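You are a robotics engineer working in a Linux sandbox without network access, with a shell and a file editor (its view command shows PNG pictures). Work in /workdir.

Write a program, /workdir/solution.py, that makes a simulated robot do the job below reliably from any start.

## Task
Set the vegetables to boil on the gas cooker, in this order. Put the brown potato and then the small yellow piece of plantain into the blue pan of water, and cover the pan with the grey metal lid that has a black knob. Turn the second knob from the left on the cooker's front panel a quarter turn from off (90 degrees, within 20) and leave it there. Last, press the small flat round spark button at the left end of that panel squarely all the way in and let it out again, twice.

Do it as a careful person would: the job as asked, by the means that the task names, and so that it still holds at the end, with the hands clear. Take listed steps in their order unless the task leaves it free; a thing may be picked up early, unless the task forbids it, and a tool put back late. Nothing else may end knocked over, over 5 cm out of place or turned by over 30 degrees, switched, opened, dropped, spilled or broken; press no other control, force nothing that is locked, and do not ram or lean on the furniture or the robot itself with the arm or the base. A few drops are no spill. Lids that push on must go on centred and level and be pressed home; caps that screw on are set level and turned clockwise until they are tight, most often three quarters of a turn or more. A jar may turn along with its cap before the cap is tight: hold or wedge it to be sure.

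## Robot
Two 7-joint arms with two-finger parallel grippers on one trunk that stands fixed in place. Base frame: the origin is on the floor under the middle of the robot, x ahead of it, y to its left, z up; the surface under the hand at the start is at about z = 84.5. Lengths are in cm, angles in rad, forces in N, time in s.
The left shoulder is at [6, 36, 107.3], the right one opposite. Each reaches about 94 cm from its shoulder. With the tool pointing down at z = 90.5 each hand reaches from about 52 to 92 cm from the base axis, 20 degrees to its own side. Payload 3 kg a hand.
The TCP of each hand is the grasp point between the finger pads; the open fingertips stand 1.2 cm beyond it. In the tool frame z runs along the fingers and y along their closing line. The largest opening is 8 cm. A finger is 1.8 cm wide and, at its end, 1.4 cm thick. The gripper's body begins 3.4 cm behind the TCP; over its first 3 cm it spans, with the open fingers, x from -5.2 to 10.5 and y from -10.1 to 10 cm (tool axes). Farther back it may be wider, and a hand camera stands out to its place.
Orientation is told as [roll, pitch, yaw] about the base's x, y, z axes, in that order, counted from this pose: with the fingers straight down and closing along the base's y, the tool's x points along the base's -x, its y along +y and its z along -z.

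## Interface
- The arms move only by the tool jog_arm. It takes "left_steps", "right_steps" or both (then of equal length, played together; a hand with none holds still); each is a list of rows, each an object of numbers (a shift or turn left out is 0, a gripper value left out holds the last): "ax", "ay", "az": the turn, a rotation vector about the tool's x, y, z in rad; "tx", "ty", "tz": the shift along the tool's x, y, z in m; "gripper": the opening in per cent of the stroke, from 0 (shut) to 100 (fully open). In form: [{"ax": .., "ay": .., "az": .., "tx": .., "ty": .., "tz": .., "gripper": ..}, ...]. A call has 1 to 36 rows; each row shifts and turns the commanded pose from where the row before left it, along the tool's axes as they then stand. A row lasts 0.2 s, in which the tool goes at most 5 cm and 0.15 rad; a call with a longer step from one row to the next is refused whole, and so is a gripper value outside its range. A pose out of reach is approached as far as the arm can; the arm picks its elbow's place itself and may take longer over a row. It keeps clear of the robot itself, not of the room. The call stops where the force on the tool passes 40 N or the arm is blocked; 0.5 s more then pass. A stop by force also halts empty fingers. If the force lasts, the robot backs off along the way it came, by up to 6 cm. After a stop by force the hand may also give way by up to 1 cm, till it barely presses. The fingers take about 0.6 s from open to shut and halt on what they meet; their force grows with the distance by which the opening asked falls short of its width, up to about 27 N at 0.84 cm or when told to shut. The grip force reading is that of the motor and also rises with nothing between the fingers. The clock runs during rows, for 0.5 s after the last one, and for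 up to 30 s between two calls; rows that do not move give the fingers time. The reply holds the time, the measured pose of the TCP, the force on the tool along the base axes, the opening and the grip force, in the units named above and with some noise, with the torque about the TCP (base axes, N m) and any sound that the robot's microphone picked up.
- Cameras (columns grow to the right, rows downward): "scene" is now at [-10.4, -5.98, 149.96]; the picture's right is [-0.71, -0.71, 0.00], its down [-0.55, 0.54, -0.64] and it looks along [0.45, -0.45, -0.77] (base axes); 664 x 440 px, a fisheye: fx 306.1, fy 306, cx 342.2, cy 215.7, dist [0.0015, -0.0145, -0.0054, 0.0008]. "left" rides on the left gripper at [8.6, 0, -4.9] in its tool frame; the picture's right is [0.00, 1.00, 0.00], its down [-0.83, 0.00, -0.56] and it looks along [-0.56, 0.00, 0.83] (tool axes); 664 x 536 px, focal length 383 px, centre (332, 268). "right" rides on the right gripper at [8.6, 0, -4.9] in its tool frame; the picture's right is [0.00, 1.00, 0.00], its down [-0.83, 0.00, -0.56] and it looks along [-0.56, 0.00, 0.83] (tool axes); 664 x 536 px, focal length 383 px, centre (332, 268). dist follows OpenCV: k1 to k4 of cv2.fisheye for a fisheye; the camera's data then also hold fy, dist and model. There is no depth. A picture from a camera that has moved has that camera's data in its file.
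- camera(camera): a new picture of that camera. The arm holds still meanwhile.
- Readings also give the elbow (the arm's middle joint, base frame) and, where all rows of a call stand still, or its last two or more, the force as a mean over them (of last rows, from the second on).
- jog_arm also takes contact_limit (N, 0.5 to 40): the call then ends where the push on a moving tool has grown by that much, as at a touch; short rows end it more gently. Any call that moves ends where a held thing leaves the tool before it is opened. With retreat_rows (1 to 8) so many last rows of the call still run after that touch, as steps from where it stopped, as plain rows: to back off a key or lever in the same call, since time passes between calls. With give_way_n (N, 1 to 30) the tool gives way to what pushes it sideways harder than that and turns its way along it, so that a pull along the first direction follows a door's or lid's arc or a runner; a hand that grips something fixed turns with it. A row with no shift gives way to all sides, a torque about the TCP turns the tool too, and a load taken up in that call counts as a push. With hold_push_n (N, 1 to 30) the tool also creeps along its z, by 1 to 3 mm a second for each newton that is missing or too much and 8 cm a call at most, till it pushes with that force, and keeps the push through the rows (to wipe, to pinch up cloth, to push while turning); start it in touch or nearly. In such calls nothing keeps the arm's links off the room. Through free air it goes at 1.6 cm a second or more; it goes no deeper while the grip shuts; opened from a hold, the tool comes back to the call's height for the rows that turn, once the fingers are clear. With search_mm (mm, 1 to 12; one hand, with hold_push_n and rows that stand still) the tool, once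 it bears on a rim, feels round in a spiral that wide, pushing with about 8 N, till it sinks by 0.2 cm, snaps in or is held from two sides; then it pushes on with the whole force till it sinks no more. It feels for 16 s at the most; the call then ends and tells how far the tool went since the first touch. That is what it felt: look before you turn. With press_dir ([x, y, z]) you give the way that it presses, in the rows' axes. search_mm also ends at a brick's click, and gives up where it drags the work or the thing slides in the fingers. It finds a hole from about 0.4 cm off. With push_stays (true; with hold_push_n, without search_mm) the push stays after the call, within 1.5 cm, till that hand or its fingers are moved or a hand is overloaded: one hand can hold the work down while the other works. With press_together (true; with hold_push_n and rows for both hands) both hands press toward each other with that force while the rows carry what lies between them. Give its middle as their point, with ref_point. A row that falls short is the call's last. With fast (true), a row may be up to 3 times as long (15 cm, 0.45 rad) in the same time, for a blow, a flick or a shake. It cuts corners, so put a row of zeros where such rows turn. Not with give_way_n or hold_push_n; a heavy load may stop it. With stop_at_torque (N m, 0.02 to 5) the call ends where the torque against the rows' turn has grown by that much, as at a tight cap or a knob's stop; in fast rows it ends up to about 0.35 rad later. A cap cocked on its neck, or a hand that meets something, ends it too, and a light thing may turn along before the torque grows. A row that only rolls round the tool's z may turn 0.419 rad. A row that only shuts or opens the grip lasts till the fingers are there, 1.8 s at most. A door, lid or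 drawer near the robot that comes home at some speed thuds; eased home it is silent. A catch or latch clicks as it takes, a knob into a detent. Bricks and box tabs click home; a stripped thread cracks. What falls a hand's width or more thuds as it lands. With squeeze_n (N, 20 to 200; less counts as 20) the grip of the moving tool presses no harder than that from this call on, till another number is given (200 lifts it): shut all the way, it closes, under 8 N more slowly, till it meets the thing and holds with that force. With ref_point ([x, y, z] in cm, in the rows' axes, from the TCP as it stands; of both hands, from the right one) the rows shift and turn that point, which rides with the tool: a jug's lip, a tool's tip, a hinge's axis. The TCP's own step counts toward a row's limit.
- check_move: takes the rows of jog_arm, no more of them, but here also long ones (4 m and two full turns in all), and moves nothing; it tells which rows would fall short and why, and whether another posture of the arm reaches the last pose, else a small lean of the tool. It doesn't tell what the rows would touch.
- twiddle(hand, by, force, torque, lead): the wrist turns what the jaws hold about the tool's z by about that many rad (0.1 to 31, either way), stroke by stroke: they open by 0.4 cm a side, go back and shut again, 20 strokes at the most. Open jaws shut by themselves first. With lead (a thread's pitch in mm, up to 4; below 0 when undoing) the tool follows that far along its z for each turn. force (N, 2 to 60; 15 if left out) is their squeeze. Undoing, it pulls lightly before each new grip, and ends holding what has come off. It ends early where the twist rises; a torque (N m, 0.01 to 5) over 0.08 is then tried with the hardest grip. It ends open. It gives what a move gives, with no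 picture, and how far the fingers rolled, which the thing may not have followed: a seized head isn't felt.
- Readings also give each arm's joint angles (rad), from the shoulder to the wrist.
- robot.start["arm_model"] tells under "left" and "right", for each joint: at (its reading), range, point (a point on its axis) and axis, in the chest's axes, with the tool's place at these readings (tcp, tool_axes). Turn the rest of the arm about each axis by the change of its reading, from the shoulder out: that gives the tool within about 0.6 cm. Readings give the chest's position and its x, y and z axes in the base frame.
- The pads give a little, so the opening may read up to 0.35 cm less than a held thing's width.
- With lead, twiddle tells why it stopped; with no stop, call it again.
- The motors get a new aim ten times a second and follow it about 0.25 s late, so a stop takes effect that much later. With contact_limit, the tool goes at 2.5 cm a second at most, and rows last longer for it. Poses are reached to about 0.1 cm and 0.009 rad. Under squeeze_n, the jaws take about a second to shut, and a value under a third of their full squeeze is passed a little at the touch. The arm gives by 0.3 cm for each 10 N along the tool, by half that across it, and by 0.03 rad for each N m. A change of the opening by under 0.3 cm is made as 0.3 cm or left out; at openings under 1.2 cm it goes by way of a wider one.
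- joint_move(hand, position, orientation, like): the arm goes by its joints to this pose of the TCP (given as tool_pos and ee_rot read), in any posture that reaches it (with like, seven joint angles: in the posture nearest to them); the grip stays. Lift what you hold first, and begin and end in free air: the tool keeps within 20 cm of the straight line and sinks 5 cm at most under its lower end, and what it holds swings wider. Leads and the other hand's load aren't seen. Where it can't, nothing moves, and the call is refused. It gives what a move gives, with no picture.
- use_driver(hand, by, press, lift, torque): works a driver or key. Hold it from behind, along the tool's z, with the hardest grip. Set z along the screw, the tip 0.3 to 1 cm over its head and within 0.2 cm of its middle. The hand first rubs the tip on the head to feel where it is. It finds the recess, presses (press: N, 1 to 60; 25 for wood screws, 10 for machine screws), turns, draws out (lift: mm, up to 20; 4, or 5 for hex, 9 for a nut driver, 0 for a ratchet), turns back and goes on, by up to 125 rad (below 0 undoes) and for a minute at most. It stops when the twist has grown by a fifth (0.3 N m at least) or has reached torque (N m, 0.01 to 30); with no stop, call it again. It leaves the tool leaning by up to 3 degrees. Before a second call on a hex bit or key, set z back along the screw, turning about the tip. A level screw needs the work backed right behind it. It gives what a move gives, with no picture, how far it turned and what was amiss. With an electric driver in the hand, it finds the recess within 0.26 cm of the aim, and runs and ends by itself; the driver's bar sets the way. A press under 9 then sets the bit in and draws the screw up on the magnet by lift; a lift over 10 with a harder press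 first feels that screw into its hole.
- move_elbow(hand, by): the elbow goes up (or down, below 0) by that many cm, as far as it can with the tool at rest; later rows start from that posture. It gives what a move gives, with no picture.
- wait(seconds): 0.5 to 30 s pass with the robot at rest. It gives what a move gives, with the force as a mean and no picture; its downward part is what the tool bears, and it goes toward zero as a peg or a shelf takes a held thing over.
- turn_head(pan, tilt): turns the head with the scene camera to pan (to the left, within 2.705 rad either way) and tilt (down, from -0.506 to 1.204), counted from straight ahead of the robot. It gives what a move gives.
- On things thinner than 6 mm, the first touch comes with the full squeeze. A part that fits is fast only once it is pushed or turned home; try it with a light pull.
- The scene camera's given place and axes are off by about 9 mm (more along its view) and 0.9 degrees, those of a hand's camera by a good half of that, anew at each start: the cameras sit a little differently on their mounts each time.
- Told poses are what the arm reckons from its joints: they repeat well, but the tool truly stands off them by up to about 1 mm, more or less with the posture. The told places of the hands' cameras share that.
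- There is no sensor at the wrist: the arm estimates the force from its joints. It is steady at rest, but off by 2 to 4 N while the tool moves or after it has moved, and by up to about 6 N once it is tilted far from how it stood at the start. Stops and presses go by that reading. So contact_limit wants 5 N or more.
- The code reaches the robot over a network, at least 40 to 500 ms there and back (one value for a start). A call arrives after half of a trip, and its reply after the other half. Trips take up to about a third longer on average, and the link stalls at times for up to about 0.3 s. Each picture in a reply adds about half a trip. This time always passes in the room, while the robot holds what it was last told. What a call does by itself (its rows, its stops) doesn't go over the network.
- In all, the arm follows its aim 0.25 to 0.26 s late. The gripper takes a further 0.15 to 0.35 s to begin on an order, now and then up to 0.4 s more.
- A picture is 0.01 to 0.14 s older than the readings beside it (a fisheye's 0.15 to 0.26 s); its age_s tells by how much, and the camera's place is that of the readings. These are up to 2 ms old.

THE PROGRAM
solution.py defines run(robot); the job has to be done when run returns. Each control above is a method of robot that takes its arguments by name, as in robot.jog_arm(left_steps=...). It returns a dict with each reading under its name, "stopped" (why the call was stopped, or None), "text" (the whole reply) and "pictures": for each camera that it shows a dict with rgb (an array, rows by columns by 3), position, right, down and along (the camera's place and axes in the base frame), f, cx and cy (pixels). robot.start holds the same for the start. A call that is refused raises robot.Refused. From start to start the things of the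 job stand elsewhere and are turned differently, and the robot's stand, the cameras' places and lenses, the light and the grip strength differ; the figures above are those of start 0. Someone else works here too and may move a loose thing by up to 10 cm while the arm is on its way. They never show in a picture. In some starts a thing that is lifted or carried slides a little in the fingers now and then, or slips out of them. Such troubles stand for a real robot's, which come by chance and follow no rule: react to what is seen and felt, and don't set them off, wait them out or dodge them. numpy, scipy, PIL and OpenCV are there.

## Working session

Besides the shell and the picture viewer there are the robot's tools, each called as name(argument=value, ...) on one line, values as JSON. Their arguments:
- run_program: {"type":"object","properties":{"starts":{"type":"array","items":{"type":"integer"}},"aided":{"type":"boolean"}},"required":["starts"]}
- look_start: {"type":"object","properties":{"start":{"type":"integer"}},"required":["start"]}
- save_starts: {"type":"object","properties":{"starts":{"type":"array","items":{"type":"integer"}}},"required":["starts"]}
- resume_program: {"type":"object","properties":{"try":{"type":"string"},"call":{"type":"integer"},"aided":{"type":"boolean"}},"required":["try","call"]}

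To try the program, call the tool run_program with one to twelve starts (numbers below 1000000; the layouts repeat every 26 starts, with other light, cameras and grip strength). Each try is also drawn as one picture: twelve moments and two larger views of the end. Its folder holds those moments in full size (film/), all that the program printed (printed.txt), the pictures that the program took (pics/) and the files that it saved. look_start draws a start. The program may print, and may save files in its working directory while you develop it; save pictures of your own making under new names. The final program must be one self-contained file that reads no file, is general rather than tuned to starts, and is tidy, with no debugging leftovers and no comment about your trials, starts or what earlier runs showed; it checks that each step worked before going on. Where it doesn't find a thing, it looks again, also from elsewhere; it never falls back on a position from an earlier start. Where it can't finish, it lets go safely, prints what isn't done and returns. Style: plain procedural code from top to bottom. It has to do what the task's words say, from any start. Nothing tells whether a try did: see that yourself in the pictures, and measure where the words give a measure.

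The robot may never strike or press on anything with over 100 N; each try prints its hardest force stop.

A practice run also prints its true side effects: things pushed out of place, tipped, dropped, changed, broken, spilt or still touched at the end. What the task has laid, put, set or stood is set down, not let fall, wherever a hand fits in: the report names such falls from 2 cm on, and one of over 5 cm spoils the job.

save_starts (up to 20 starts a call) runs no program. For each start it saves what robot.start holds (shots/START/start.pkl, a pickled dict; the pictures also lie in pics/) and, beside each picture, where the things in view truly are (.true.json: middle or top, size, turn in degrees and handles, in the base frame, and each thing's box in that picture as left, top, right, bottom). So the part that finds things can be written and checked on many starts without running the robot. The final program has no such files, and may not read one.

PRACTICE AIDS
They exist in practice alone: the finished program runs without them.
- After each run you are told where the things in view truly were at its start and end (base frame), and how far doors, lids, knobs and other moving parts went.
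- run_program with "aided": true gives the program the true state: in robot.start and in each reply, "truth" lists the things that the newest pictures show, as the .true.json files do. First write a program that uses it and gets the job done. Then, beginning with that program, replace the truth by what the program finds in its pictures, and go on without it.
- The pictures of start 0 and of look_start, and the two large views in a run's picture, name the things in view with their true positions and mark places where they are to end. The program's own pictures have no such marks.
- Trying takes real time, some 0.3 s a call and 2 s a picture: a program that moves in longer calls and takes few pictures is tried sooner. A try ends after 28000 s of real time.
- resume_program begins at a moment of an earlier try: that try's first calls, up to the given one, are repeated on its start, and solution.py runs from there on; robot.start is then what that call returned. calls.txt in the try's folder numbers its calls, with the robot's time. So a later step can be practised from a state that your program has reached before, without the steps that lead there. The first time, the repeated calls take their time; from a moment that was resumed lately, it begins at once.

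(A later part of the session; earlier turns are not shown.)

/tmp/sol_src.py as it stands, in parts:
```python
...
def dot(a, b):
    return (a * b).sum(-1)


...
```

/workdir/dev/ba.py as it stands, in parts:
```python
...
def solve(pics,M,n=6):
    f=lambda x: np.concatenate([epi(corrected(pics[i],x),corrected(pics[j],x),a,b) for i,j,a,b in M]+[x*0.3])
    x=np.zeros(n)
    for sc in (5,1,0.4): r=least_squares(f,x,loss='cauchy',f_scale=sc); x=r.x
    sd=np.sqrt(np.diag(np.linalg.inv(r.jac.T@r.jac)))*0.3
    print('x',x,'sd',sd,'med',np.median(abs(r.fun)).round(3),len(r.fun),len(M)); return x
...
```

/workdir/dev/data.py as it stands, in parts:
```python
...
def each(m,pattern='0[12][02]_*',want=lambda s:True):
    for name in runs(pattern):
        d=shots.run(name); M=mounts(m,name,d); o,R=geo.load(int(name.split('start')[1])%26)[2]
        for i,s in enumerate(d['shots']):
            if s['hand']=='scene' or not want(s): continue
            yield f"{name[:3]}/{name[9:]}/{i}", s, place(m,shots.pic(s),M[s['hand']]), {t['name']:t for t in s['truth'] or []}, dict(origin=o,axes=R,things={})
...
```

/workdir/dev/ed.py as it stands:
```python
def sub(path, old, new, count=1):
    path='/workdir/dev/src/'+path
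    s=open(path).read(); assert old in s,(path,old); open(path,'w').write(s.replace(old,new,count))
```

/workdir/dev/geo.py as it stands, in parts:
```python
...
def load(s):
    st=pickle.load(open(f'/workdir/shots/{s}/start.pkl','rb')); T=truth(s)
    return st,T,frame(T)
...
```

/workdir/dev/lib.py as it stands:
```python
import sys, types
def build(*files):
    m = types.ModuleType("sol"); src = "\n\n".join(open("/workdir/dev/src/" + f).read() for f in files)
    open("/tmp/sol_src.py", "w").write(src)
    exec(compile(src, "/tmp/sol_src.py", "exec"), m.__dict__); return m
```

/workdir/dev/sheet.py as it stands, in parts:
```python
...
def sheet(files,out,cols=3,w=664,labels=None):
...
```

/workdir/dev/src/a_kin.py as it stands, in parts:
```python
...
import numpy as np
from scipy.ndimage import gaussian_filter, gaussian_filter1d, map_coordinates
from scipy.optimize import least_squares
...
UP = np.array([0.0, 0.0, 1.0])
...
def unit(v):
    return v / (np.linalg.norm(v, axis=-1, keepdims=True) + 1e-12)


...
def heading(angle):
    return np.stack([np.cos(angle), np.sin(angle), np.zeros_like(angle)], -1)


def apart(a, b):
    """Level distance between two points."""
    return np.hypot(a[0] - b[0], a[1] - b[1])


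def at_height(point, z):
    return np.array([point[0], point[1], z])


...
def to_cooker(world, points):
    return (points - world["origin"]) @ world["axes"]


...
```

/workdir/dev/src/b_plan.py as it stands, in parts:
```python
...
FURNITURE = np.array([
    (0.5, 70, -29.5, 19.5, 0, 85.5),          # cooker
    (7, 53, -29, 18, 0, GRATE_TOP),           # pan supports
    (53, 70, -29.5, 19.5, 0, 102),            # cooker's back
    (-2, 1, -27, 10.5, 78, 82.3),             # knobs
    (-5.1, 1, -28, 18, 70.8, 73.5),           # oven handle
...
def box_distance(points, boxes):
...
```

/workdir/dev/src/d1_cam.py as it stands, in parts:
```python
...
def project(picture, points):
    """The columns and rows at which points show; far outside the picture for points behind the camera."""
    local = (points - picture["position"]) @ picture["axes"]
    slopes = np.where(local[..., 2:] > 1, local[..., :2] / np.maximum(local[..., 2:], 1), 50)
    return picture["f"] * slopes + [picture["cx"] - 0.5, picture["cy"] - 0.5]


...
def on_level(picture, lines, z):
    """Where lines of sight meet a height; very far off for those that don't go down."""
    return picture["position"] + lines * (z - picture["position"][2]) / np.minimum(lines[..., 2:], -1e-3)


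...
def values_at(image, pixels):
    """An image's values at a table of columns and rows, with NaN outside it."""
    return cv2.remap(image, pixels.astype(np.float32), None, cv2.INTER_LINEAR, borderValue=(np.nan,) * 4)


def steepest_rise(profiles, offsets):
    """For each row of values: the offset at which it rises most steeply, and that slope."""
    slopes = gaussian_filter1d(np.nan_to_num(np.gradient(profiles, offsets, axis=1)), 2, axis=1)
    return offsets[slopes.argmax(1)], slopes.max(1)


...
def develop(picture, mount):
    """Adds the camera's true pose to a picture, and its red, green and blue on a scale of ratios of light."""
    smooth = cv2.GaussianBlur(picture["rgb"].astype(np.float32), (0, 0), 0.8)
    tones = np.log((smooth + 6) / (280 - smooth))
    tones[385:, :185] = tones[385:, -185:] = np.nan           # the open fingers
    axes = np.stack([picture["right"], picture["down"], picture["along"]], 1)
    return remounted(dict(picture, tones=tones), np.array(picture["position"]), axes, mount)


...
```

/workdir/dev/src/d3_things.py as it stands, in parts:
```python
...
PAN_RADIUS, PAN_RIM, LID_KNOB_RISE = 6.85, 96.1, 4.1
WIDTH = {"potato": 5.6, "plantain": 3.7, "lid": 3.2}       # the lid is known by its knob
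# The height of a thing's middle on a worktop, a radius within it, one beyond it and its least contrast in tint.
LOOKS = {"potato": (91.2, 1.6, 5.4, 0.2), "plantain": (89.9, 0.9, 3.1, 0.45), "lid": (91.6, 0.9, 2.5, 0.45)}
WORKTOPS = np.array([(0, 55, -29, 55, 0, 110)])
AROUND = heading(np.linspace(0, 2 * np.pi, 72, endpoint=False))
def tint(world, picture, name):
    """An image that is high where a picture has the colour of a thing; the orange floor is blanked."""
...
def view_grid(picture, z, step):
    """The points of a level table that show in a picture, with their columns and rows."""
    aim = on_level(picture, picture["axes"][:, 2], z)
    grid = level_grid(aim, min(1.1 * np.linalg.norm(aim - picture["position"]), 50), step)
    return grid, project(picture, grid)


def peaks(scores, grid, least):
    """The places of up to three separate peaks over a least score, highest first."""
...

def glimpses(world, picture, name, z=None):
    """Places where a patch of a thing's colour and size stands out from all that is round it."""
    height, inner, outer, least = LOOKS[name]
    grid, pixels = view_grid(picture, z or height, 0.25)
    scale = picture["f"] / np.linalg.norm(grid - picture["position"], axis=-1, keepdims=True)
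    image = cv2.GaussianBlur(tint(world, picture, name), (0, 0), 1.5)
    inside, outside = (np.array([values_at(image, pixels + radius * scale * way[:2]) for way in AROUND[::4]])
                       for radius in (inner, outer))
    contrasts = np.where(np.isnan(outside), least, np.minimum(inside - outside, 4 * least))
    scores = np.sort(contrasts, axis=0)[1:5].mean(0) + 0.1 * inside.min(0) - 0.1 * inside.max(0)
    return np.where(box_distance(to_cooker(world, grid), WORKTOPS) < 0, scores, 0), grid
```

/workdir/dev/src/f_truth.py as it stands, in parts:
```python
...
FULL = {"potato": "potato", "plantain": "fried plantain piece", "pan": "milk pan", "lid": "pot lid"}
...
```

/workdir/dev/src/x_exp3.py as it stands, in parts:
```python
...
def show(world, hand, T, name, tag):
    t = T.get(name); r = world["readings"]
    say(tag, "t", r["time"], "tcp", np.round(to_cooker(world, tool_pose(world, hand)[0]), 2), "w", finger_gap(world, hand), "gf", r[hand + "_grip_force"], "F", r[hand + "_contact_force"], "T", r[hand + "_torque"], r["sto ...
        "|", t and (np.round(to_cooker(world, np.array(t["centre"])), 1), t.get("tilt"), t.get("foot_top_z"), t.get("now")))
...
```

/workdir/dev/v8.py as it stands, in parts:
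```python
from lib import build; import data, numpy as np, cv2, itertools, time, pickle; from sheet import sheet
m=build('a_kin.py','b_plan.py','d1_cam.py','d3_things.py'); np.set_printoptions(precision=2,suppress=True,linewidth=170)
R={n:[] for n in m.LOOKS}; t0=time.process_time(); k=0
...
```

```bash
cd /workdir/dev; python - <<'E'
s=open('src/d3_things.py').read()
s=s[:s.index('def glimpses')]
s=s.replace('"potato": (91.2, 1.6, 5.4, 0.2), "plantain": (89.9, 0.9, 3.1, 0.45), "lid": (91.6, 0.9, 2.5, 0.45)','"potato": (91.2, 1.6, 5.4, 0.3), "plantain": (89.9, 0.9, 3.1, 0.6), "lid": (91.6, 0.9, 2.5, 1.2)')
s+='''def glimpses(world, picture, name, z=None):
    """Places over the worktops where a patch of a thing's colour and size stands out from all round it."""
    height, inner, outer, least = LOOKS[name]
    grid, pixels = view_grid(picture, z or height, 0.25)
    scale = picture["f"] / np.linalg.norm(grid - picture["position"], axis=-1, keepdims=True)
    image = cv2.GaussianBlur(tint(world, picture, name), (0, 0), 1.5)
    inside, outside = (np.array([values_at(image, pixels + radius * scale * way[:2]) for way in AROUND[::4]])
                       for radius in (inner, outer))
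    contrasts = np.where(np.isnan(outside), least, np.minimum(inside - outside, 1.8))
    scores = np.sort(contrasts, axis=0)[1:5].mean(0) - 0.1 * np.ptp(inside, axis=0)
    local = to_cooker(world, grid)
    return peaks(scores * (box_distance(local, WORKTOPS) < 0) * (box_distance(local, FURNITURE) > 0), grid, least)


def sight(world, picture, name, near):
    """A thing's middle, at the height of the place it should be near, and its outline round that; or None."""
    places = [place for place in glimpses(world, picture, name, near[2]) if apart(place, near) < 13]
    if not places:
        return None
    place, image, (_, inner, outer, _) = places[0], tint(world, picture, name), LOOKS[name]
    radii = np.arange(inner, outer, 0.03)
    for _ in range(2):
        line = unit(place - picture["position"])
        across = unit(np.cross(picture["axes"][:, 1], line))
        ways = AROUND[:, :2] @ np.array([across, np.cross(line, across)])
        profiles = values_at(image, project(picture, place + radii[:, None] * ways[:, None]))
        if np.isnan(profiles[:, len(radii) // 2]).any():
            return dict(place=place, outline=None)
        low, high = np.nanpercentile(profiles[:, -8:], 70), np.percentile(profiles[:, :4], 15)
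        extent = median_filter(steepest_rise(-np.clip(profiles, low, high), radii)[0], 5, mode="wrap")
        middle = 2 / 3 * extent ** 3 @ ways / (extent ** 2).sum()
        place = on_level(picture, place + middle - picture["position"], near[2])
    return dict(place=place, outline=extent[:, None] * ways - middle, eye=picture["position"])


def measure(name, sightings):
    """A thing's place, and the heading along which to close on it, from three sightings; None if they disagree."""
    eyes, places = (np.array([seen[key] for seen in sightings]) for key in ("eye", "place"))
    lines = unit(places - eyes)
    across = np.eye(3) - lines[:, :, None] * lines[:, None]
    place = np.linalg.solve(across.sum(0), np.einsum("nij,nj->i", across, eyes))
    misfit = np.linalg.norm(np.einsum("nij,nj->ni", across, place - eyes), axis=1).max()
    reaches = np.mean([(seen["outline"] @ AROUND.T).max(0) * np.linalg.norm(place - seen["eye"])
                       / np.linalg.norm(seen["place"] - seen["eye"]) for seen in sightings], axis=0)
    widths = gaussian_filter1d(reaches + np.roll(reaches, len(AROUND) // 2), 2, mode="wrap")
    narrow = AROUND[widths.argmin()]
    return dict(place=place, misfit=misfit, widths=widths, narrow=np.arctan2(narrow[1], narrow[0]), reaches=reaches)


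def pan_handle(picture, rim):
    """The heading of the pan's black handle, or None where it doesn't show."""
    ways = heading(np.radians(np.arange(0, 360, 2.0)))[:, None]
    spine = rim - 0.8 * UP + np.arange(10.5, 19, 0.5)[:, None] * ways
    light = np.array([values_at(picture["tones"].mean(2), project(picture, spine + side * np.cross(UP, ways)))
                      for side in (-2.2, -0.7, 0, 0.7, 2.2)])
    scores = np.nan_to_num(np.clip(light[[0, 4]].mean(0) - light[1:4].max(0), -0.6, 0.6)).sum(1)
    scores = gaussian_filter1d(scores, 1, mode="wrap")
    return ways[scores.argmax(), 0], scores.max()


def look_at_pan(world, picture):
    """Notes where the pan's blue rim is; tells whether the picture shows it."""
    grid, pixels = view_grid(picture, PAN_RIM, 0.15)
    blue = tint(world, picture, "pan")
    level = values_at(blue, pixels)
    level = np.nan_to_num(np.minimum(cv2.dilate(level, np.ones((3, 3))), 0.6)), np.nan_to_num(np.minimum(level, 0.6))
    scores = 0
    for way in AROUND[::2, 1::-1] / 0.15:
        rim, inside = (np.roll(image, -np.round(radius * way).astype(int), (0, 1))
                       for image, radius in zip(level, (PAN_RADIUS - 0.1, PAN_RADIUS - 0.8)))
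        scores = scores + np.clip(rim - inside, -0.3, 0.5) / 36
    place = grid.reshape(-1, 3)[scores.argmax()]
    radii = np.arange(PAN_RADIUS - 1.0, PAN_RADIUS + 0.5, 0.02)
    extent, slope = steepest_rise(values_at(blue, project(picture, place + radii[:, None] * AROUND[:, None])), radii)
    edge = (place + extent[:, None] * AROUND)[slope > 1.2, :2]
    if len(edge) < 5:
        return None
    fit = least_squares(lambda x: np.linalg.norm(edge - x[:2], axis=1) - x[2], [*place[:2], PAN_RADIUS - 0.25],
                        loss="cauchy", f_scale=0.05)
    return at_height(fit.x, PAN_RIM), fit.x[2], scores.max(), (np.abs(fit.fun) < 0.1).sum()
'''
open('src/d3_things.py','w').write(s)
import sys; sys.path.insert(0,'/workdir/dev')
from ed import sub
sub('a_kin.py','gaussian_filter1d, map_coordinates','gaussian_filter1d, median_filter')
E
cat > v9.py <<'E'
from lib import build; import data, numpy as np, cv2, itertools, time, pickle; from sheet import sheet
m=build('a_kin.py','b_plan.py','d1_cam.py','d3_things.py'); np.set_printoptions(precision=2,suppress=True,linewidth=170)
group=[]; ims=[]; labs=[]
for tag,s,p,T,w in data.each(m,want=lambda s:'inspect' in s['tag']):
    things=s['state']['things']
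    n='lid' if 'cover' in s['tag'] else 'potato' if 'potato' in things and m.to_cooker(w,things['potato']['place'])[1]>20 else 'plantain'
    t=T.get(data.FULL[n])
    if not t: print(tag,n,'not in view'); group=[]; continue
    c=np.array(t['centre'])+1.8*m.UP*(n=='lid'); seen=m.sight(w,p,n,c)
    if not seen or seen['outline'] is None: print(tag,n,'unseen',seen, m.project(p,c)); group=[]; continue
    if group and (group[-1][0]!=n or int(tag.split('/')[2])!=group[-1][1]+1): group=[]
    group.append((n,int(tag.split('/')[2]),seen))
    im=p['rgb'][...,::-1].copy(); uv=m.project(p,seen['place']+seen['outline'])
    for q in uv: cv2.circle(im,tuple(q.round().astype(int).tolist()),1,(0,255,0),-1)
    ims.append(cv2.getRectSubPix(im,(220,220),tuple(uv.mean(0).tolist()))); labs.append(tag)
    if len(group)==3:
        r=m.measure(n,[g[2] for g in group]); group=[]
        print(tag,n,'err',r['place']-c,'z %.2f misfit %.2f w %.2f %.2f'%(r['place'][2],r['misfit'],r['widths'].min(),r['widths'].max()), *(['narrow-yaw %.0f tilt %.0f'%((np.degrees(r['narrow'])-t['yaw'])%180,t['tilt'])] if n=='potato' else []))
sheet(ims[::2][:72],'/workdir/view/a.png',12,160,labs[::2])
E
python v9.py | sort -k2,2 -s
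```

```text
010/0/18 lid err [ 0.01 -0.11  0.05] z 91.75 misfit 0.03 w 3.11 3.22
010/16/18 lid err [0.34 0.1  0.05] z 91.75 misfit 0.02 w 3.12 3.20
010/16/22 lid err [ 0.37  0.09 -0.06] z 91.64 misfit 0.05 w 3.11 3.22
012/0/19 lid err [ 0.06 -0.2   0.07] z 91.77 misfit 0.05 w 3.16 3.22
012/0/23 lid err [ 0.01 -0.21  0.04] z 100.24 misfit 0.03 w 3.00 3.23
012/13/23 lid err [0.15 0.02 0.1 ] z 91.80 misfit 0.02 w 3.09 3.20
012/13/27 lid err [ 0.15 -0.07 -0.11] z 100.09 misfit 0.08 w 3.10 3.28
012/16/19 lid err [0.34 0.11 0.01] z 91.71 misfit 0.05 w 3.13 3.22
012/16/23 lid err [0.31 0.17 0.08] z 100.28 misfit 0.03 w 3.04 3.21
012/19/19 lid err [-0.04 -0.24  0.06] z 91.76 misfit 0.03 w 3.14 3.22
012/19/23 lid err [ 0.02 -0.17  0.01] z 100.21 misfit 0.05 w 3.11 3.24
022/0/19 lid err [ 0.06 -0.2   0.02] z 91.72 misfit 0.03 w 3.14 3.23
022/0/22 lid unseen {'place': array([ 49.26, -52.99, 100.2 ]), 'outline': None} [202.33 346.66]
022/1/19 lid err [ 0.12 -0.16 -0.1 ] z 91.60 misfit 0.07 w 3.20 3.25
022/1/23 lid err [ 0.11 -0.11 -0.07] z 100.13 misfit 0.07 w 3.05 3.23
022/11/19 lid err [ 0.16 -0.18  0.02] z 91.72 misfit 0.01 w 3.05 3.19
022/11/23 lid err [ 0.22 -0.15  0.03] z 100.23 misfit 0.05 w 3.07 3.24
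022/19/19 lid err [-0.04 -0.22  0.04] z 91.74 misfit 0.03 w 3.18 3.23
022/19/23 lid err [ 0.06 -0.23  0.07] z 100.27 misfit 0.03 w 3.08 3.23
022/36/25 lid err [-0.06  0.07  0.06] z 91.76 misfit 0.03 w 3.10 3.20
022/36/29 lid err [ 0.03 -0.14  0.07] z 100.27 misfit 0.03 w 3.06 3.20
022/4/25 lid err [-0.14 -0.06 -0.06] z 91.64 misfit 0.06 w 3.19 3.22
022/4/29 lid err [-0.03 -0.07 -0.03] z 100.17 misfit 0.08 w 3.07 3.22
010/0/9 plantain err [ 0.08 -0.21  0.19] z 90.09 misfit 0.01 w 3.72 3.90
010/16/8 plantain unseen {'place': array([74.42, 24.59, 89.9 ]), 'outline': None} [213.85 352.44]
012/0/10 plantain err [ 0.08 -0.16  0.26] z 90.16 misfit 0.04 w 3.74 3.83
012/13/14 plantain err [0.11 0.17 0.26] z 90.16 misfit 0.09 w 3.71 3.86
012/16/10 plantain err [0.13 0.29 0.15] z 90.05 misfit 0.06 w 3.74 3.89
012/19/10 plantain err [ 0.12 -0.03  0.28] z 90.18 misfit 0.07 w 3.61 3.82
022/0/10 plantain err [ 0.1  -0.13  0.33] z 90.23 misfit 0.04 w 3.70 3.82
022/1/8 plantain unseen {'place': array([ 69.77, -61.44,  89.9 ]), 'outline': None} [440.35 371.62]
022/1/9 plantain unseen {'place': array([ 69.86, -61.47,  89.9 ]), 'outline': None} [224.54 368.7 ]
022/11/10 plantain err [ 0.04 -0.    0.41] z 90.31 misfit 0.05 w 3.72 3.78
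022/19/10 plantain err [ 0.12 -0.04  0.23] z 90.13 misfit 0.06 w 3.61 3.85
022/36/10 plantain err [-0.03  0.09  0.4 ] z 90.30 misfit 0.12 w 3.62 3.88
022/36/13 plantain unseen None [615.38 253.9 ]
022/36/16 plantain err [-0.09  0.12  0.45] z 90.35 misfit 0.02 w 3.68 3.86
022/4/10 plantain err [-0.13 -0.06  0.11] z 90.01 misfit 0.14 w 3.69 3.79
022/4/13 plantain unseen None [429.19 507.44]
022/4/16 plantain err [-0.08 -0.06  0.3 ] z 90.20 misfit 0.06 w 3.63 3.76
010/0/1 potato unseen {'place': array([ 84.06, -40.77,  91.2 ]), 'outline': None} [425.35 339.78]
010/0/2 potato unseen {'place': array([ 84.96, -40.62,  91.2 ]), 'outline': None} [216.2  337.25]
010/13/2 potato unseen {'place': array([ 96.26, -11.39,  91.2 ]), 'outline': None} [225.77 327.43]
010/16/1 potato unseen {'place': array([96.33, 27.04, 91.2 ]), 'outline': None} [434.2  352.08]
010/16/2 potato unseen {'place': array([96.49, 27.22, 91.2 ]), 'outline': None} [221.03 350.64]
012/0/2 potato unseen {'place': array([ 84.09, -42.21,  91.2 ]), 'outline': None} [430.41 341.81]
012/0/3 potato unseen {'place': array([ 83.78, -41.06,  91.2 ]), 'outline': None} [221.25 339.06]
012/13/4 potato err [ 0.26  0.19 -0.68] z 90.52 misfit 0.06 w 5.80 6.74 narrow-yaw 45 tilt 0
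012/13/8 potato err [ 0.41  0.17 -0.75] z 90.45 misfit 0.10 w 5.84 7.01 narrow-yaw 98 tilt 0
012/16/2 potato unseen {'place': array([95.38, 28.75, 91.2 ]), 'outline': None} [435.09 353.41]
012/16/3 potato unseen {'place': array([96.44, 27.47, 91.2 ]), 'outline': None} [219.16 352.05]
012/19/4 potato err [ 0.26 -0.33 -0.7 ] z 90.50 misfit 0.18 w 5.67 7.08 narrow-yaw 96 tilt 0
022/0/2 potato unseen {'place': array([ 84.4 , -40.36,  91.2 ]), 'outline': None} [428.6  340.33]
022/0/3 potato unseen {'place': array([ 83.83, -41.12,  91.2 ]), 'outline': None} [221.15 341.43]
022/1/2 potato unseen {'place': array([ 76.05, -67.09,  91.2 ]), 'outline': None} [416.64 366.29]
022/1/3 potato unseen {'place': array([ 75.12, -67.59,  91.2 ]), 'outline': None} [200.34 367.36]
022/11/2 potato unseen {'place': array([81.86, 35.46, 91.2 ]), 'outline': None} [443.73 322.97]
022/19/4 potato err [ 0.24 -0.3  -0.61] z 90.59 misfit 0.14 w 5.66 7.03 narrow-yaw 96 tilt 0
022/36/4 potato err [ 0.2   0.08 -0.74] z 90.46 misfit 0.10 w 5.84 6.85 narrow-yaw 95 tilt 0
022/4/4 potato err [-0.09  0.45 -0.59] z 90.41 misfit 0.07 w 5.70 7.57 narrow-yaw 68 tilt 27
```

View /workdir/view/a.png

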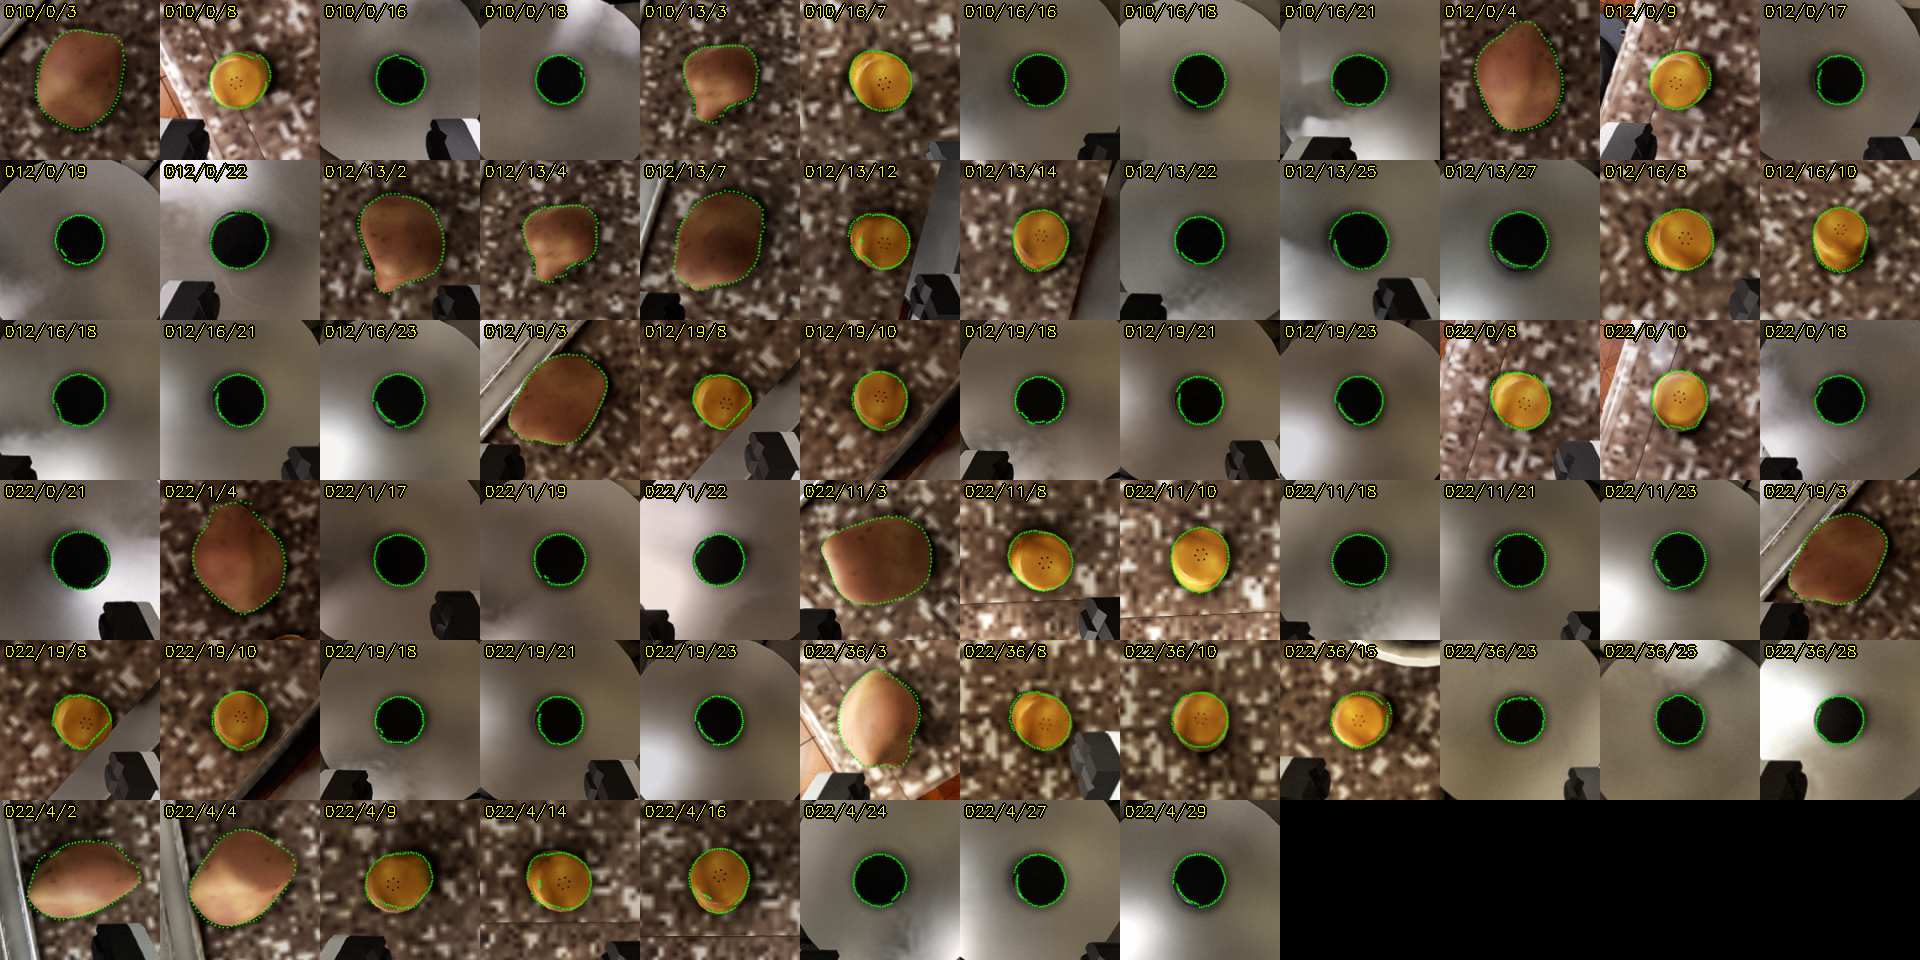

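```bash
cd /workdir/dev; grep -l potato_hull *.py; cat > v10.py <<'E'
import numpy as np
H=np.load('potato_hull.npy'); print(H.shape,H.min(0),H.max(0),H.mean(0))
from scipy.spatial import ConvexHull
V=H[ConvexHull(H).vertices]
w,E=np.linalg.eigh(np.cov(H.T)); print(np.sqrt(5*w)*2,E.T.round(2), np.degrees(np.arctan2(E[1],E[0]))%180)
for a in range(0,180,10):
    n=np.array([np.cos(np.radians(a)),np.sin(np.radians(a)),0]); s=H@n
    hi=H[s>s.max()-0.12].mean(0); lo=H[s<s.min()+0.12].mean(0); d=hi-lo; t=np.cross([0,0,1],n)
    print(a,'w %.2f'%np.ptp(s),'side %.1f up %.1f'%(d@t,d[2]),'angle %.0f'%np.degrees(np.arccos(d@n/np.linalg.norm(d))),'mid',((hi+lo)/2).round(1))
E
python v10.py
```

```text
t9.py
(90713, 3) [-3.1 -2.8 -2.6] [3.7 3.  2.7] [ 0.25380375  0.01683    -0.27988712]
[4.72889348 5.57891627 7.10503233] [[-0.53 -0.25 -0.81]
 [-0.23  0.96 -0.14]
 [-0.82 -0.12  0.57]] [ 25.28430519 103.72780352   8.03607096]
0 w 6.80 side -0.5 up -1.7 angle 15 mid [ 0.3  0.6 -1.2]
10 w 6.71 side -1.0 up -2.1 angle 19 mid [ 0.3  0.7 -1.4]
20 w 6.48 side -1.3 up -2.1 angle 21 mid [ 0.2  0.8 -1.3]
30 w 6.23 side -1.4 up -2.1 angle 23 mid [ 0.2  0.9 -1.3]
40 w 6.28 side 0.6 up -2.5 angle 23 mid [ 0.8 -0.1 -1. ]
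50 w 6.36 side 0.1 up -2.3 angle 20 mid [ 0.9 -0.1 -1. ]
60 w 6.35 side -0.5 up -2.1 angle 19 mid [ 0.9 -0.1 -0.9]
70 w 6.20 side -0.9 up -1.5 angle 16 mid [ 0.7 -0.  -0.7]
80 w 6.02 side -1.0 up -0.9 angle 13 mid [ 0.5  0.  -0.4]
90 w 5.80 side -1.1 up -0.4 angle 11 mid [ 0.5  0.1 -0.3]
100 w 5.65 side -0.7 up 0.3 angle 8 mid [ 0.4  0.  -0.2]
110 w 5.60 side 0.4 up 0.8 angle 10 mid [0.4 0.  0.2]
120 w 5.73 side 1.2 up 0.7 angle 15 mid [ 0.  -0.2  0.2]
130 w 6.08 side 2.1 up -0.2 angle 19 mid [-0.2 -0.3 -0.3]
140 w 6.45 side 1.8 up 0.2 angle 16 mid [ 0.1 -0.  -0.4]
150 w 6.77 side 1.4 up 0.6 angle 13 mid [ 0.2  0.1 -0.6]
160 w 6.92 side 0.5 up 0.8 angle 8 mid [ 0.2  0.2 -0.7]
170 w 6.91 side -0.2 up 1.1 angle 9 mid [ 0.3  0.4 -0.9]
```

```bash
cd /workdir/dev; python - <<'E'
import sys; sys.path.insert(0,'/workdir/dev')
from ed import sub
sub('d3_things.py','''        extent = median_filter(steepest_rise(-np.clip(profiles, low, high), radii)[0], 5, mode="wrap")''','''        within = np.clip((profiles - low) / (high - low), 0.2, 0.6)
        extent = median_filter(steepest_rise(-within, radii)[0], 5, mode="wrap")''')
s=open('src/d3_things.py').read()
a=s.index('    reaches = np.mean(['); b=s.index('def pan_handle')
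s=s[:a]+'''    spreads = 0
    for seen in sightings:
        outline = seen["outline"] * np.linalg.norm(place - seen["eye"]) / np.linalg.norm(seen["place"] - seen["eye"])
        spreads = spreads + 2 * np.cov(outline.T, aweights=dot(outline, outline), ddof=0)
    system = sum(np.kron(plane, plane) for plane in across) + 0.003 * np.eye(9)
    shape = np.linalg.solve(system, (spreads + 0.003 * WIDTH[name] ** 2 / 4 * np.eye(3)).ravel()).reshape(3, 3)
    widths = 2 * np.sqrt(dot(AROUND @ shape, AROUND))
    slants = np.linalg.norm(np.cross(unit(AROUND @ shape), AROUND), axis=1)
    narrow = AROUND[(slants + 0.1 * widths).argmin()]
    return dict(place=place, misfit=misfit, widths=widths, narrow=np.arctan2(narrow[1], narrow[0]), slants=slants)


'''+s[b:]
open('src/d3_things.py','w').write(s)
sub('d1_cam.py','tones[385:, :185] = tones[385:, -185:] = np.nan','tones[400:, :165] = tones[400:, -165:] = np.nan')
s=open('v9.py').read()
s=s.replace("print(tag,n,'err',r['place']-c,","print(tag,n,s['hand'][0],'err',(r['place']-c)@np.stack([p['axes'][:,0],np.cross(m.UP,p['axes'][:,0]),m.UP],1),")
open('v9.py','w').write(s)
E
python v9.py | grep -v unseen | sort -k2,2 -s
```

```text
010/0/18 lid r err [-0.01 -0.05 -0.14] z 91.56 misfit 0.02 w 3.33 3.45
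010/16/18 lid r err [-0.11  0.32 -0.11] z 91.59 misfit 0.01 w 3.34 3.39
010/16/22 lid r err [-0.12  0.34 -0.2 ] z 91.50 misfit 0.05 w 3.29 3.42
012/0/19 lid r err [ 0.16  0.08 -0.05] z 91.65 misfit 0.06 w 3.36 3.41
012/0/23 lid r err [ 0.24 -0.11 -0.19] z 100.01 misfit 0.04 w 3.17 3.45
012/13/23 lid r err [-0.1   0.09 -0.05] z 91.65 misfit 0.02 w 3.35 3.39
012/13/27 lid r err [ 0.11  0.17 -0.37] z 99.83 misfit 0.14 w 3.24 3.51
012/16/19 lid r err [-0.12  0.32 -0.16] z 91.54 misfit 0.04 w 3.37 3.41
012/16/23 lid r err [-0.01  0.37 -0.14] z 100.06 misfit 0.08 w 3.30 3.33
012/19/19 lid r err [ 0.16  0.12 -0.03] z 91.67 misfit 0.04 w 3.36 3.38
012/19/23 lid r err [ 0.19  0.09 -0.24] z 99.96 misfit 0.10 w 3.33 3.39
022/0/19 lid r err [ 0.14  0.08 -0.14] z 91.56 misfit 0.03 w 3.35 3.43
022/0/23 lid r err [-0.18  0.1  -0.22] z 99.98 misfit 0.05 w 3.26 3.41
022/1/19 lid r err [ 0.11  0.18 -0.24] z 91.46 misfit 0.08 w 3.34 3.45
022/1/23 lid r err [ 0.13  0.12 -0.24] z 99.96 misfit 0.08 w 3.24 3.37
022/11/19 lid r err [ 0.05  0.2  -0.05] z 91.65 misfit 0.02 w 3.32 3.44
022/11/23 lid r err [ 0.29  0.14 -0.18] z 100.02 misfit 0.11 w 3.31 3.34
022/19/19 lid r err [ 0.15  0.11 -0.09] z 91.61 misfit 0.02 w 3.38 3.39
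022/19/23 lid r err [ 0.23  0.17 -0.15] z 100.05 misfit 0.10 w 3.31 3.37
022/36/25 lid r err [-0.05  0.09 -0.17] z 91.53 misfit 0.04 w 3.33 3.38
022/36/29 lid r err [ 0.18  0.08 -0.15] z 100.05 misfit 0.09 w 3.28 3.34
022/4/25 lid r err [ 0.15 -0.08 -0.22] z 91.48 misfit 0.08 w 3.34 3.41
022/4/29 lid r err [ 0.08 -0.02 -0.24] z 99.96 misfit 0.11 w 3.28 3.37
010/0/9 plantain r err [0.24 0.01 0.17] z 90.07 misfit 0.02 w 3.72 3.89
010/16/9 plantain l err [-0.15  0.04  0.6 ] z 90.50 misfit 0.20 w 3.72 3.79
012/0/10 plantain r err [ 0.17 -0.12  0.24] z 90.14 misfit 0.04 w 3.74 3.88
012/13/14 plantain r err [-0.13  0.15  0.23] z 90.13 misfit 0.06 w 3.70 3.86
012/16/10 plantain r err [-0.11  0.31  0.13] z 90.03 misfit 0.04 w 3.79 3.90
012/19/10 plantain r err [0.04 0.12 0.2 ] z 90.10 misfit 0.06 w 3.72 3.86
022/0/10 plantain r err [ 0.17 -0.08  0.26] z 90.16 misfit 0.04 w 3.74 3.86
022/1/10 plantain r err [0.09 0.25 0.36] z 90.26 misfit 0.04 w 3.71 3.83
022/11/10 plantain l err [-0.    0.04  0.39] z 90.29 misfit 0.05 w 3.74 3.82
022/19/10 plantain r err [0.04 0.12 0.17] z 90.07 misfit 0.05 w 3.74 3.88
022/36/10 plantain r err [-0.06  0.03  0.36] z 90.26 misfit 0.10 w 3.61 3.91
022/36/16 plantain r err [-0.07 -0.09  0.41] z 90.31 misfit 0.01 w 3.69 3.87
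022/4/10 plantain r err [ 0.04 -0.13  0.04] z 89.94 misfit 0.12 w 3.70 3.85
022/4/16 plantain r err [-0.01 -0.12  0.18] z 90.08 misfit 0.05 w 3.65 3.88
010/0/3 potato r err [ 0.1  -0.2  -0.93] z 90.27 misfit 0.21 w 6.14 7.12 narrow-yaw 78 tilt 0
010/13/3 potato r err [-0.07  0.31 -0.79] z 90.41 misfit 0.10 w 5.87 7.22 narrow-yaw 90 tilt 0
010/16/3 potato l err [ 0.08  0.12 -0.53] z 90.67 misfit 0.35 w 6.07 7.09 narrow-yaw 95 tilt 0
012/0/4 potato r err [ 0.22 -0.1  -1.12] z 90.08 misfit 0.18 w 6.30 7.45 narrow-yaw 88 tilt 0
012/13/4 potato r err [-0.1   0.31 -0.7 ] z 90.50 misfit 0.09 w 5.84 7.21 narrow-yaw 90 tilt 0
012/13/8 potato r err [-0.01  0.44 -0.84] z 90.36 misfit 0.11 w 5.96 7.15 narrow-yaw 88 tilt 0
012/16/4 potato l err [ 0.07  0.09 -0.52] z 90.68 misfit 0.34 w 6.07 7.12 narrow-yaw 95 tilt 0
012/19/4 potato r err [ 0.35  0.25 -0.74] z 90.46 misfit 0.17 w 5.96 7.18 narrow-yaw 91 tilt 0
022/0/4 potato r err [ 0.25 -0.05 -1.  ] z 90.20 misfit 0.12 w 6.28 7.42 narrow-yaw 88 tilt 0
022/11/4 potato l err [ 0.29 -0.06 -0.74] z 90.46 misfit 0.15 w 5.92 7.03 narrow-yaw 89 tilt 0
022/19/4 potato r err [ 0.33  0.25 -0.66] z 90.54 misfit 0.15 w 5.93 7.19 narrow-yaw 91 tilt 0
022/36/4 potato r err [-0.03  0.2  -0.8 ] z 90.40 misfit 0.11 w 5.76 7.06 narrow-yaw 80 tilt 0
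022/4/4 potato l err [-0.4  -0.15 -0.57] z 90.43 misfit 0.06 w 5.60 7.65 narrow-yaw 73 tilt 27
```

```bash
cd /workdir/dev; python - <<'E'
import sys; sys.path.insert(0,'/workdir/dev')
from ed import sub
sub('d3_things.py','0.2, 0.6)','0.3, 0.7)')
s=open('src/d3_things.py').read()
a=s.index('    spreads = 0'); b=s.index('def pan_handle')
s=s[:a]+'''    rises = -lines @ AROUND.T / lines[:, 2:]
    spans = np.array([np.ptp(seen["outline"] @ unit(AROUND + rise[:, None] * UP).T, axis=0) for seen, rise in zip(sightings, rises)])
    spans *= (place[2] - eyes[:, 2:]) / (places[:, 2:] - eyes[:, 2:])
    spans = gaussian_filter1d(spans, 2, mode="wrap")
    centred = rises - rises.mean(0)
    upward = (centred * spans).sum(0) / (centred ** 2).sum(0)
    widths = spans.mean(0) - upward * rises.mean(0)
    sideways = (np.roll(widths, 1) - np.roll(widths, -1)) / np.radians(10)
    slants = np.hypot(upward, sideways) / widths
    narrow = AROUND[(slants + 0.15 * widths).argmin()]
    return dict(place=place, misfit=misfit, widths=widths, narrow=np.arctan2(narrow[1], narrow[0]), slants=slants)


'''+s[b:]
open('src/d3_things.py','w').write(s)
s=open('v9.py').read()
s=s.replace("""*(['narrow""","""*([np.roll(r['widths'],-round(t['yaw']/5))[6:30:3].round(1),np.degrees(np.roll(r['slants'],-round(t['yaw']/5))[6:30:3]).round(),'narrow""")
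s=s.replace("sheet(ims[::2][:72],'/workdir/view/a.png',12,160,labs[::2])","k=[i for i,l in enumerate(labs) if int(l.split('/')[2])<5]; sheet([ims[i] for i in k],'/workdir/view/a.png',9,210,[labs[i] for i in k])")
open('v9.py','w').write(s)
E
python v9.py | grep -v unseen | grep potato | cut -d' ' -f1,3,9-
```

```text
010/0/3 r -1.06] z 90.14 misfit 0.19 w 6.31 7.38 [6.8 6.5 6.4 6.4 6.3 6.3 6.5 7. ] [16. 18. 15.  6.  5. 13. 20. 17.] narrow-yaw 83 tilt 0
010/13/3 r -0.79] z 90.41 misfit 0.11 w 5.99 7.32 [6.6 6.4 6.3 6.2 6.  6.  6.3 6.8] [21. 19. 17. 13.  6.  7. 22. 19.] narrow-yaw 100 tilt 0
010/16/3 l -0.46] z 90.74 misfit 0.35 w 5.98 7.12 [6.5 6.4 6.3 6.2 6.  6.  6.2 6.7] [18. 20. 17. 11.  5.  6. 18. 20.] narrow-yaw 100 tilt 0
012/0/4 r z 90.08 misfit 0.17 w 6.24 7.45 [6.8 6.6 6.6 6.4 6.3 6.3 6.5 7. ] [18. 18. 14. 11.  7.  5. 18. 19.] narrow-yaw 98 tilt 0
012/13/4 r -0.7 ] z 90.50 misfit 0.08 w 5.96 7.30 [6.6 6.4 6.2 6.1 6.  6.  6.3 6.8] [22. 19. 16. 12.  6.  7. 21. 19.] narrow-yaw 100 tilt 0
012/13/8 r z 90.39 misfit 0.12 w 6.01 7.26 [6.6 6.4 6.3 6.2 6.1 6.  6.3 6.8] [23. 22. 17. 12.  7.  5. 20. 20.] narrow-yaw 98 tilt 0
012/19/4 r -0.74] z 90.46 misfit 0.18 w 5.88 7.29 [6.5 6.3 6.2 6.1 5.9 5.9 6.3 6.9] [21. 21. 17. 11.  6. 10. 22. 18.] narrow-yaw 96 tilt 0
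022/0/4 r z 90.19 misfit 0.11 w 6.20 7.42 [6.8 6.6 6.5 6.4 6.2 6.2 6.6 7. ] [19. 21. 18. 12.  6.  8. 19. 18.] narrow-yaw 93 tilt 0
022/11/4 l ] z 90.50 misfit 0.15 w 5.97 7.13 [6.5 6.3 6.3 6.2 6.  6.  6.2 6.7] [18. 19. 16. 12.  6.  9. 21. 20.] narrow-yaw 94 tilt 0
022/19/4 r 0.25 -0.65] z 90.55 misfit 0.16 w 5.91 7.19 [6.5 6.3 6.2 6.1 6.  5.9 6.3 6.8] [21. 22. 16. 10.  7.  7. 20. 17.] narrow-yaw 101 tilt 0
022/36/4 r ] z 90.40 misfit 0.11 w 5.92 7.17 [6.4 6.3 6.2 6.1 5.9 6.  6.3 6.7] [19. 19. 15.  9.  3. 11. 20. 18.] narrow-yaw 90 tilt 0
022/4/4 l z 90.41 misfit 0.07 w 5.81 7.65 [6.5 6.1 5.9 5.8 6.  6.5 7.1 7.5] [19. 24. 22. 14. 11. 20. 18. 11.] narrow-yaw 83 tilt 27
```

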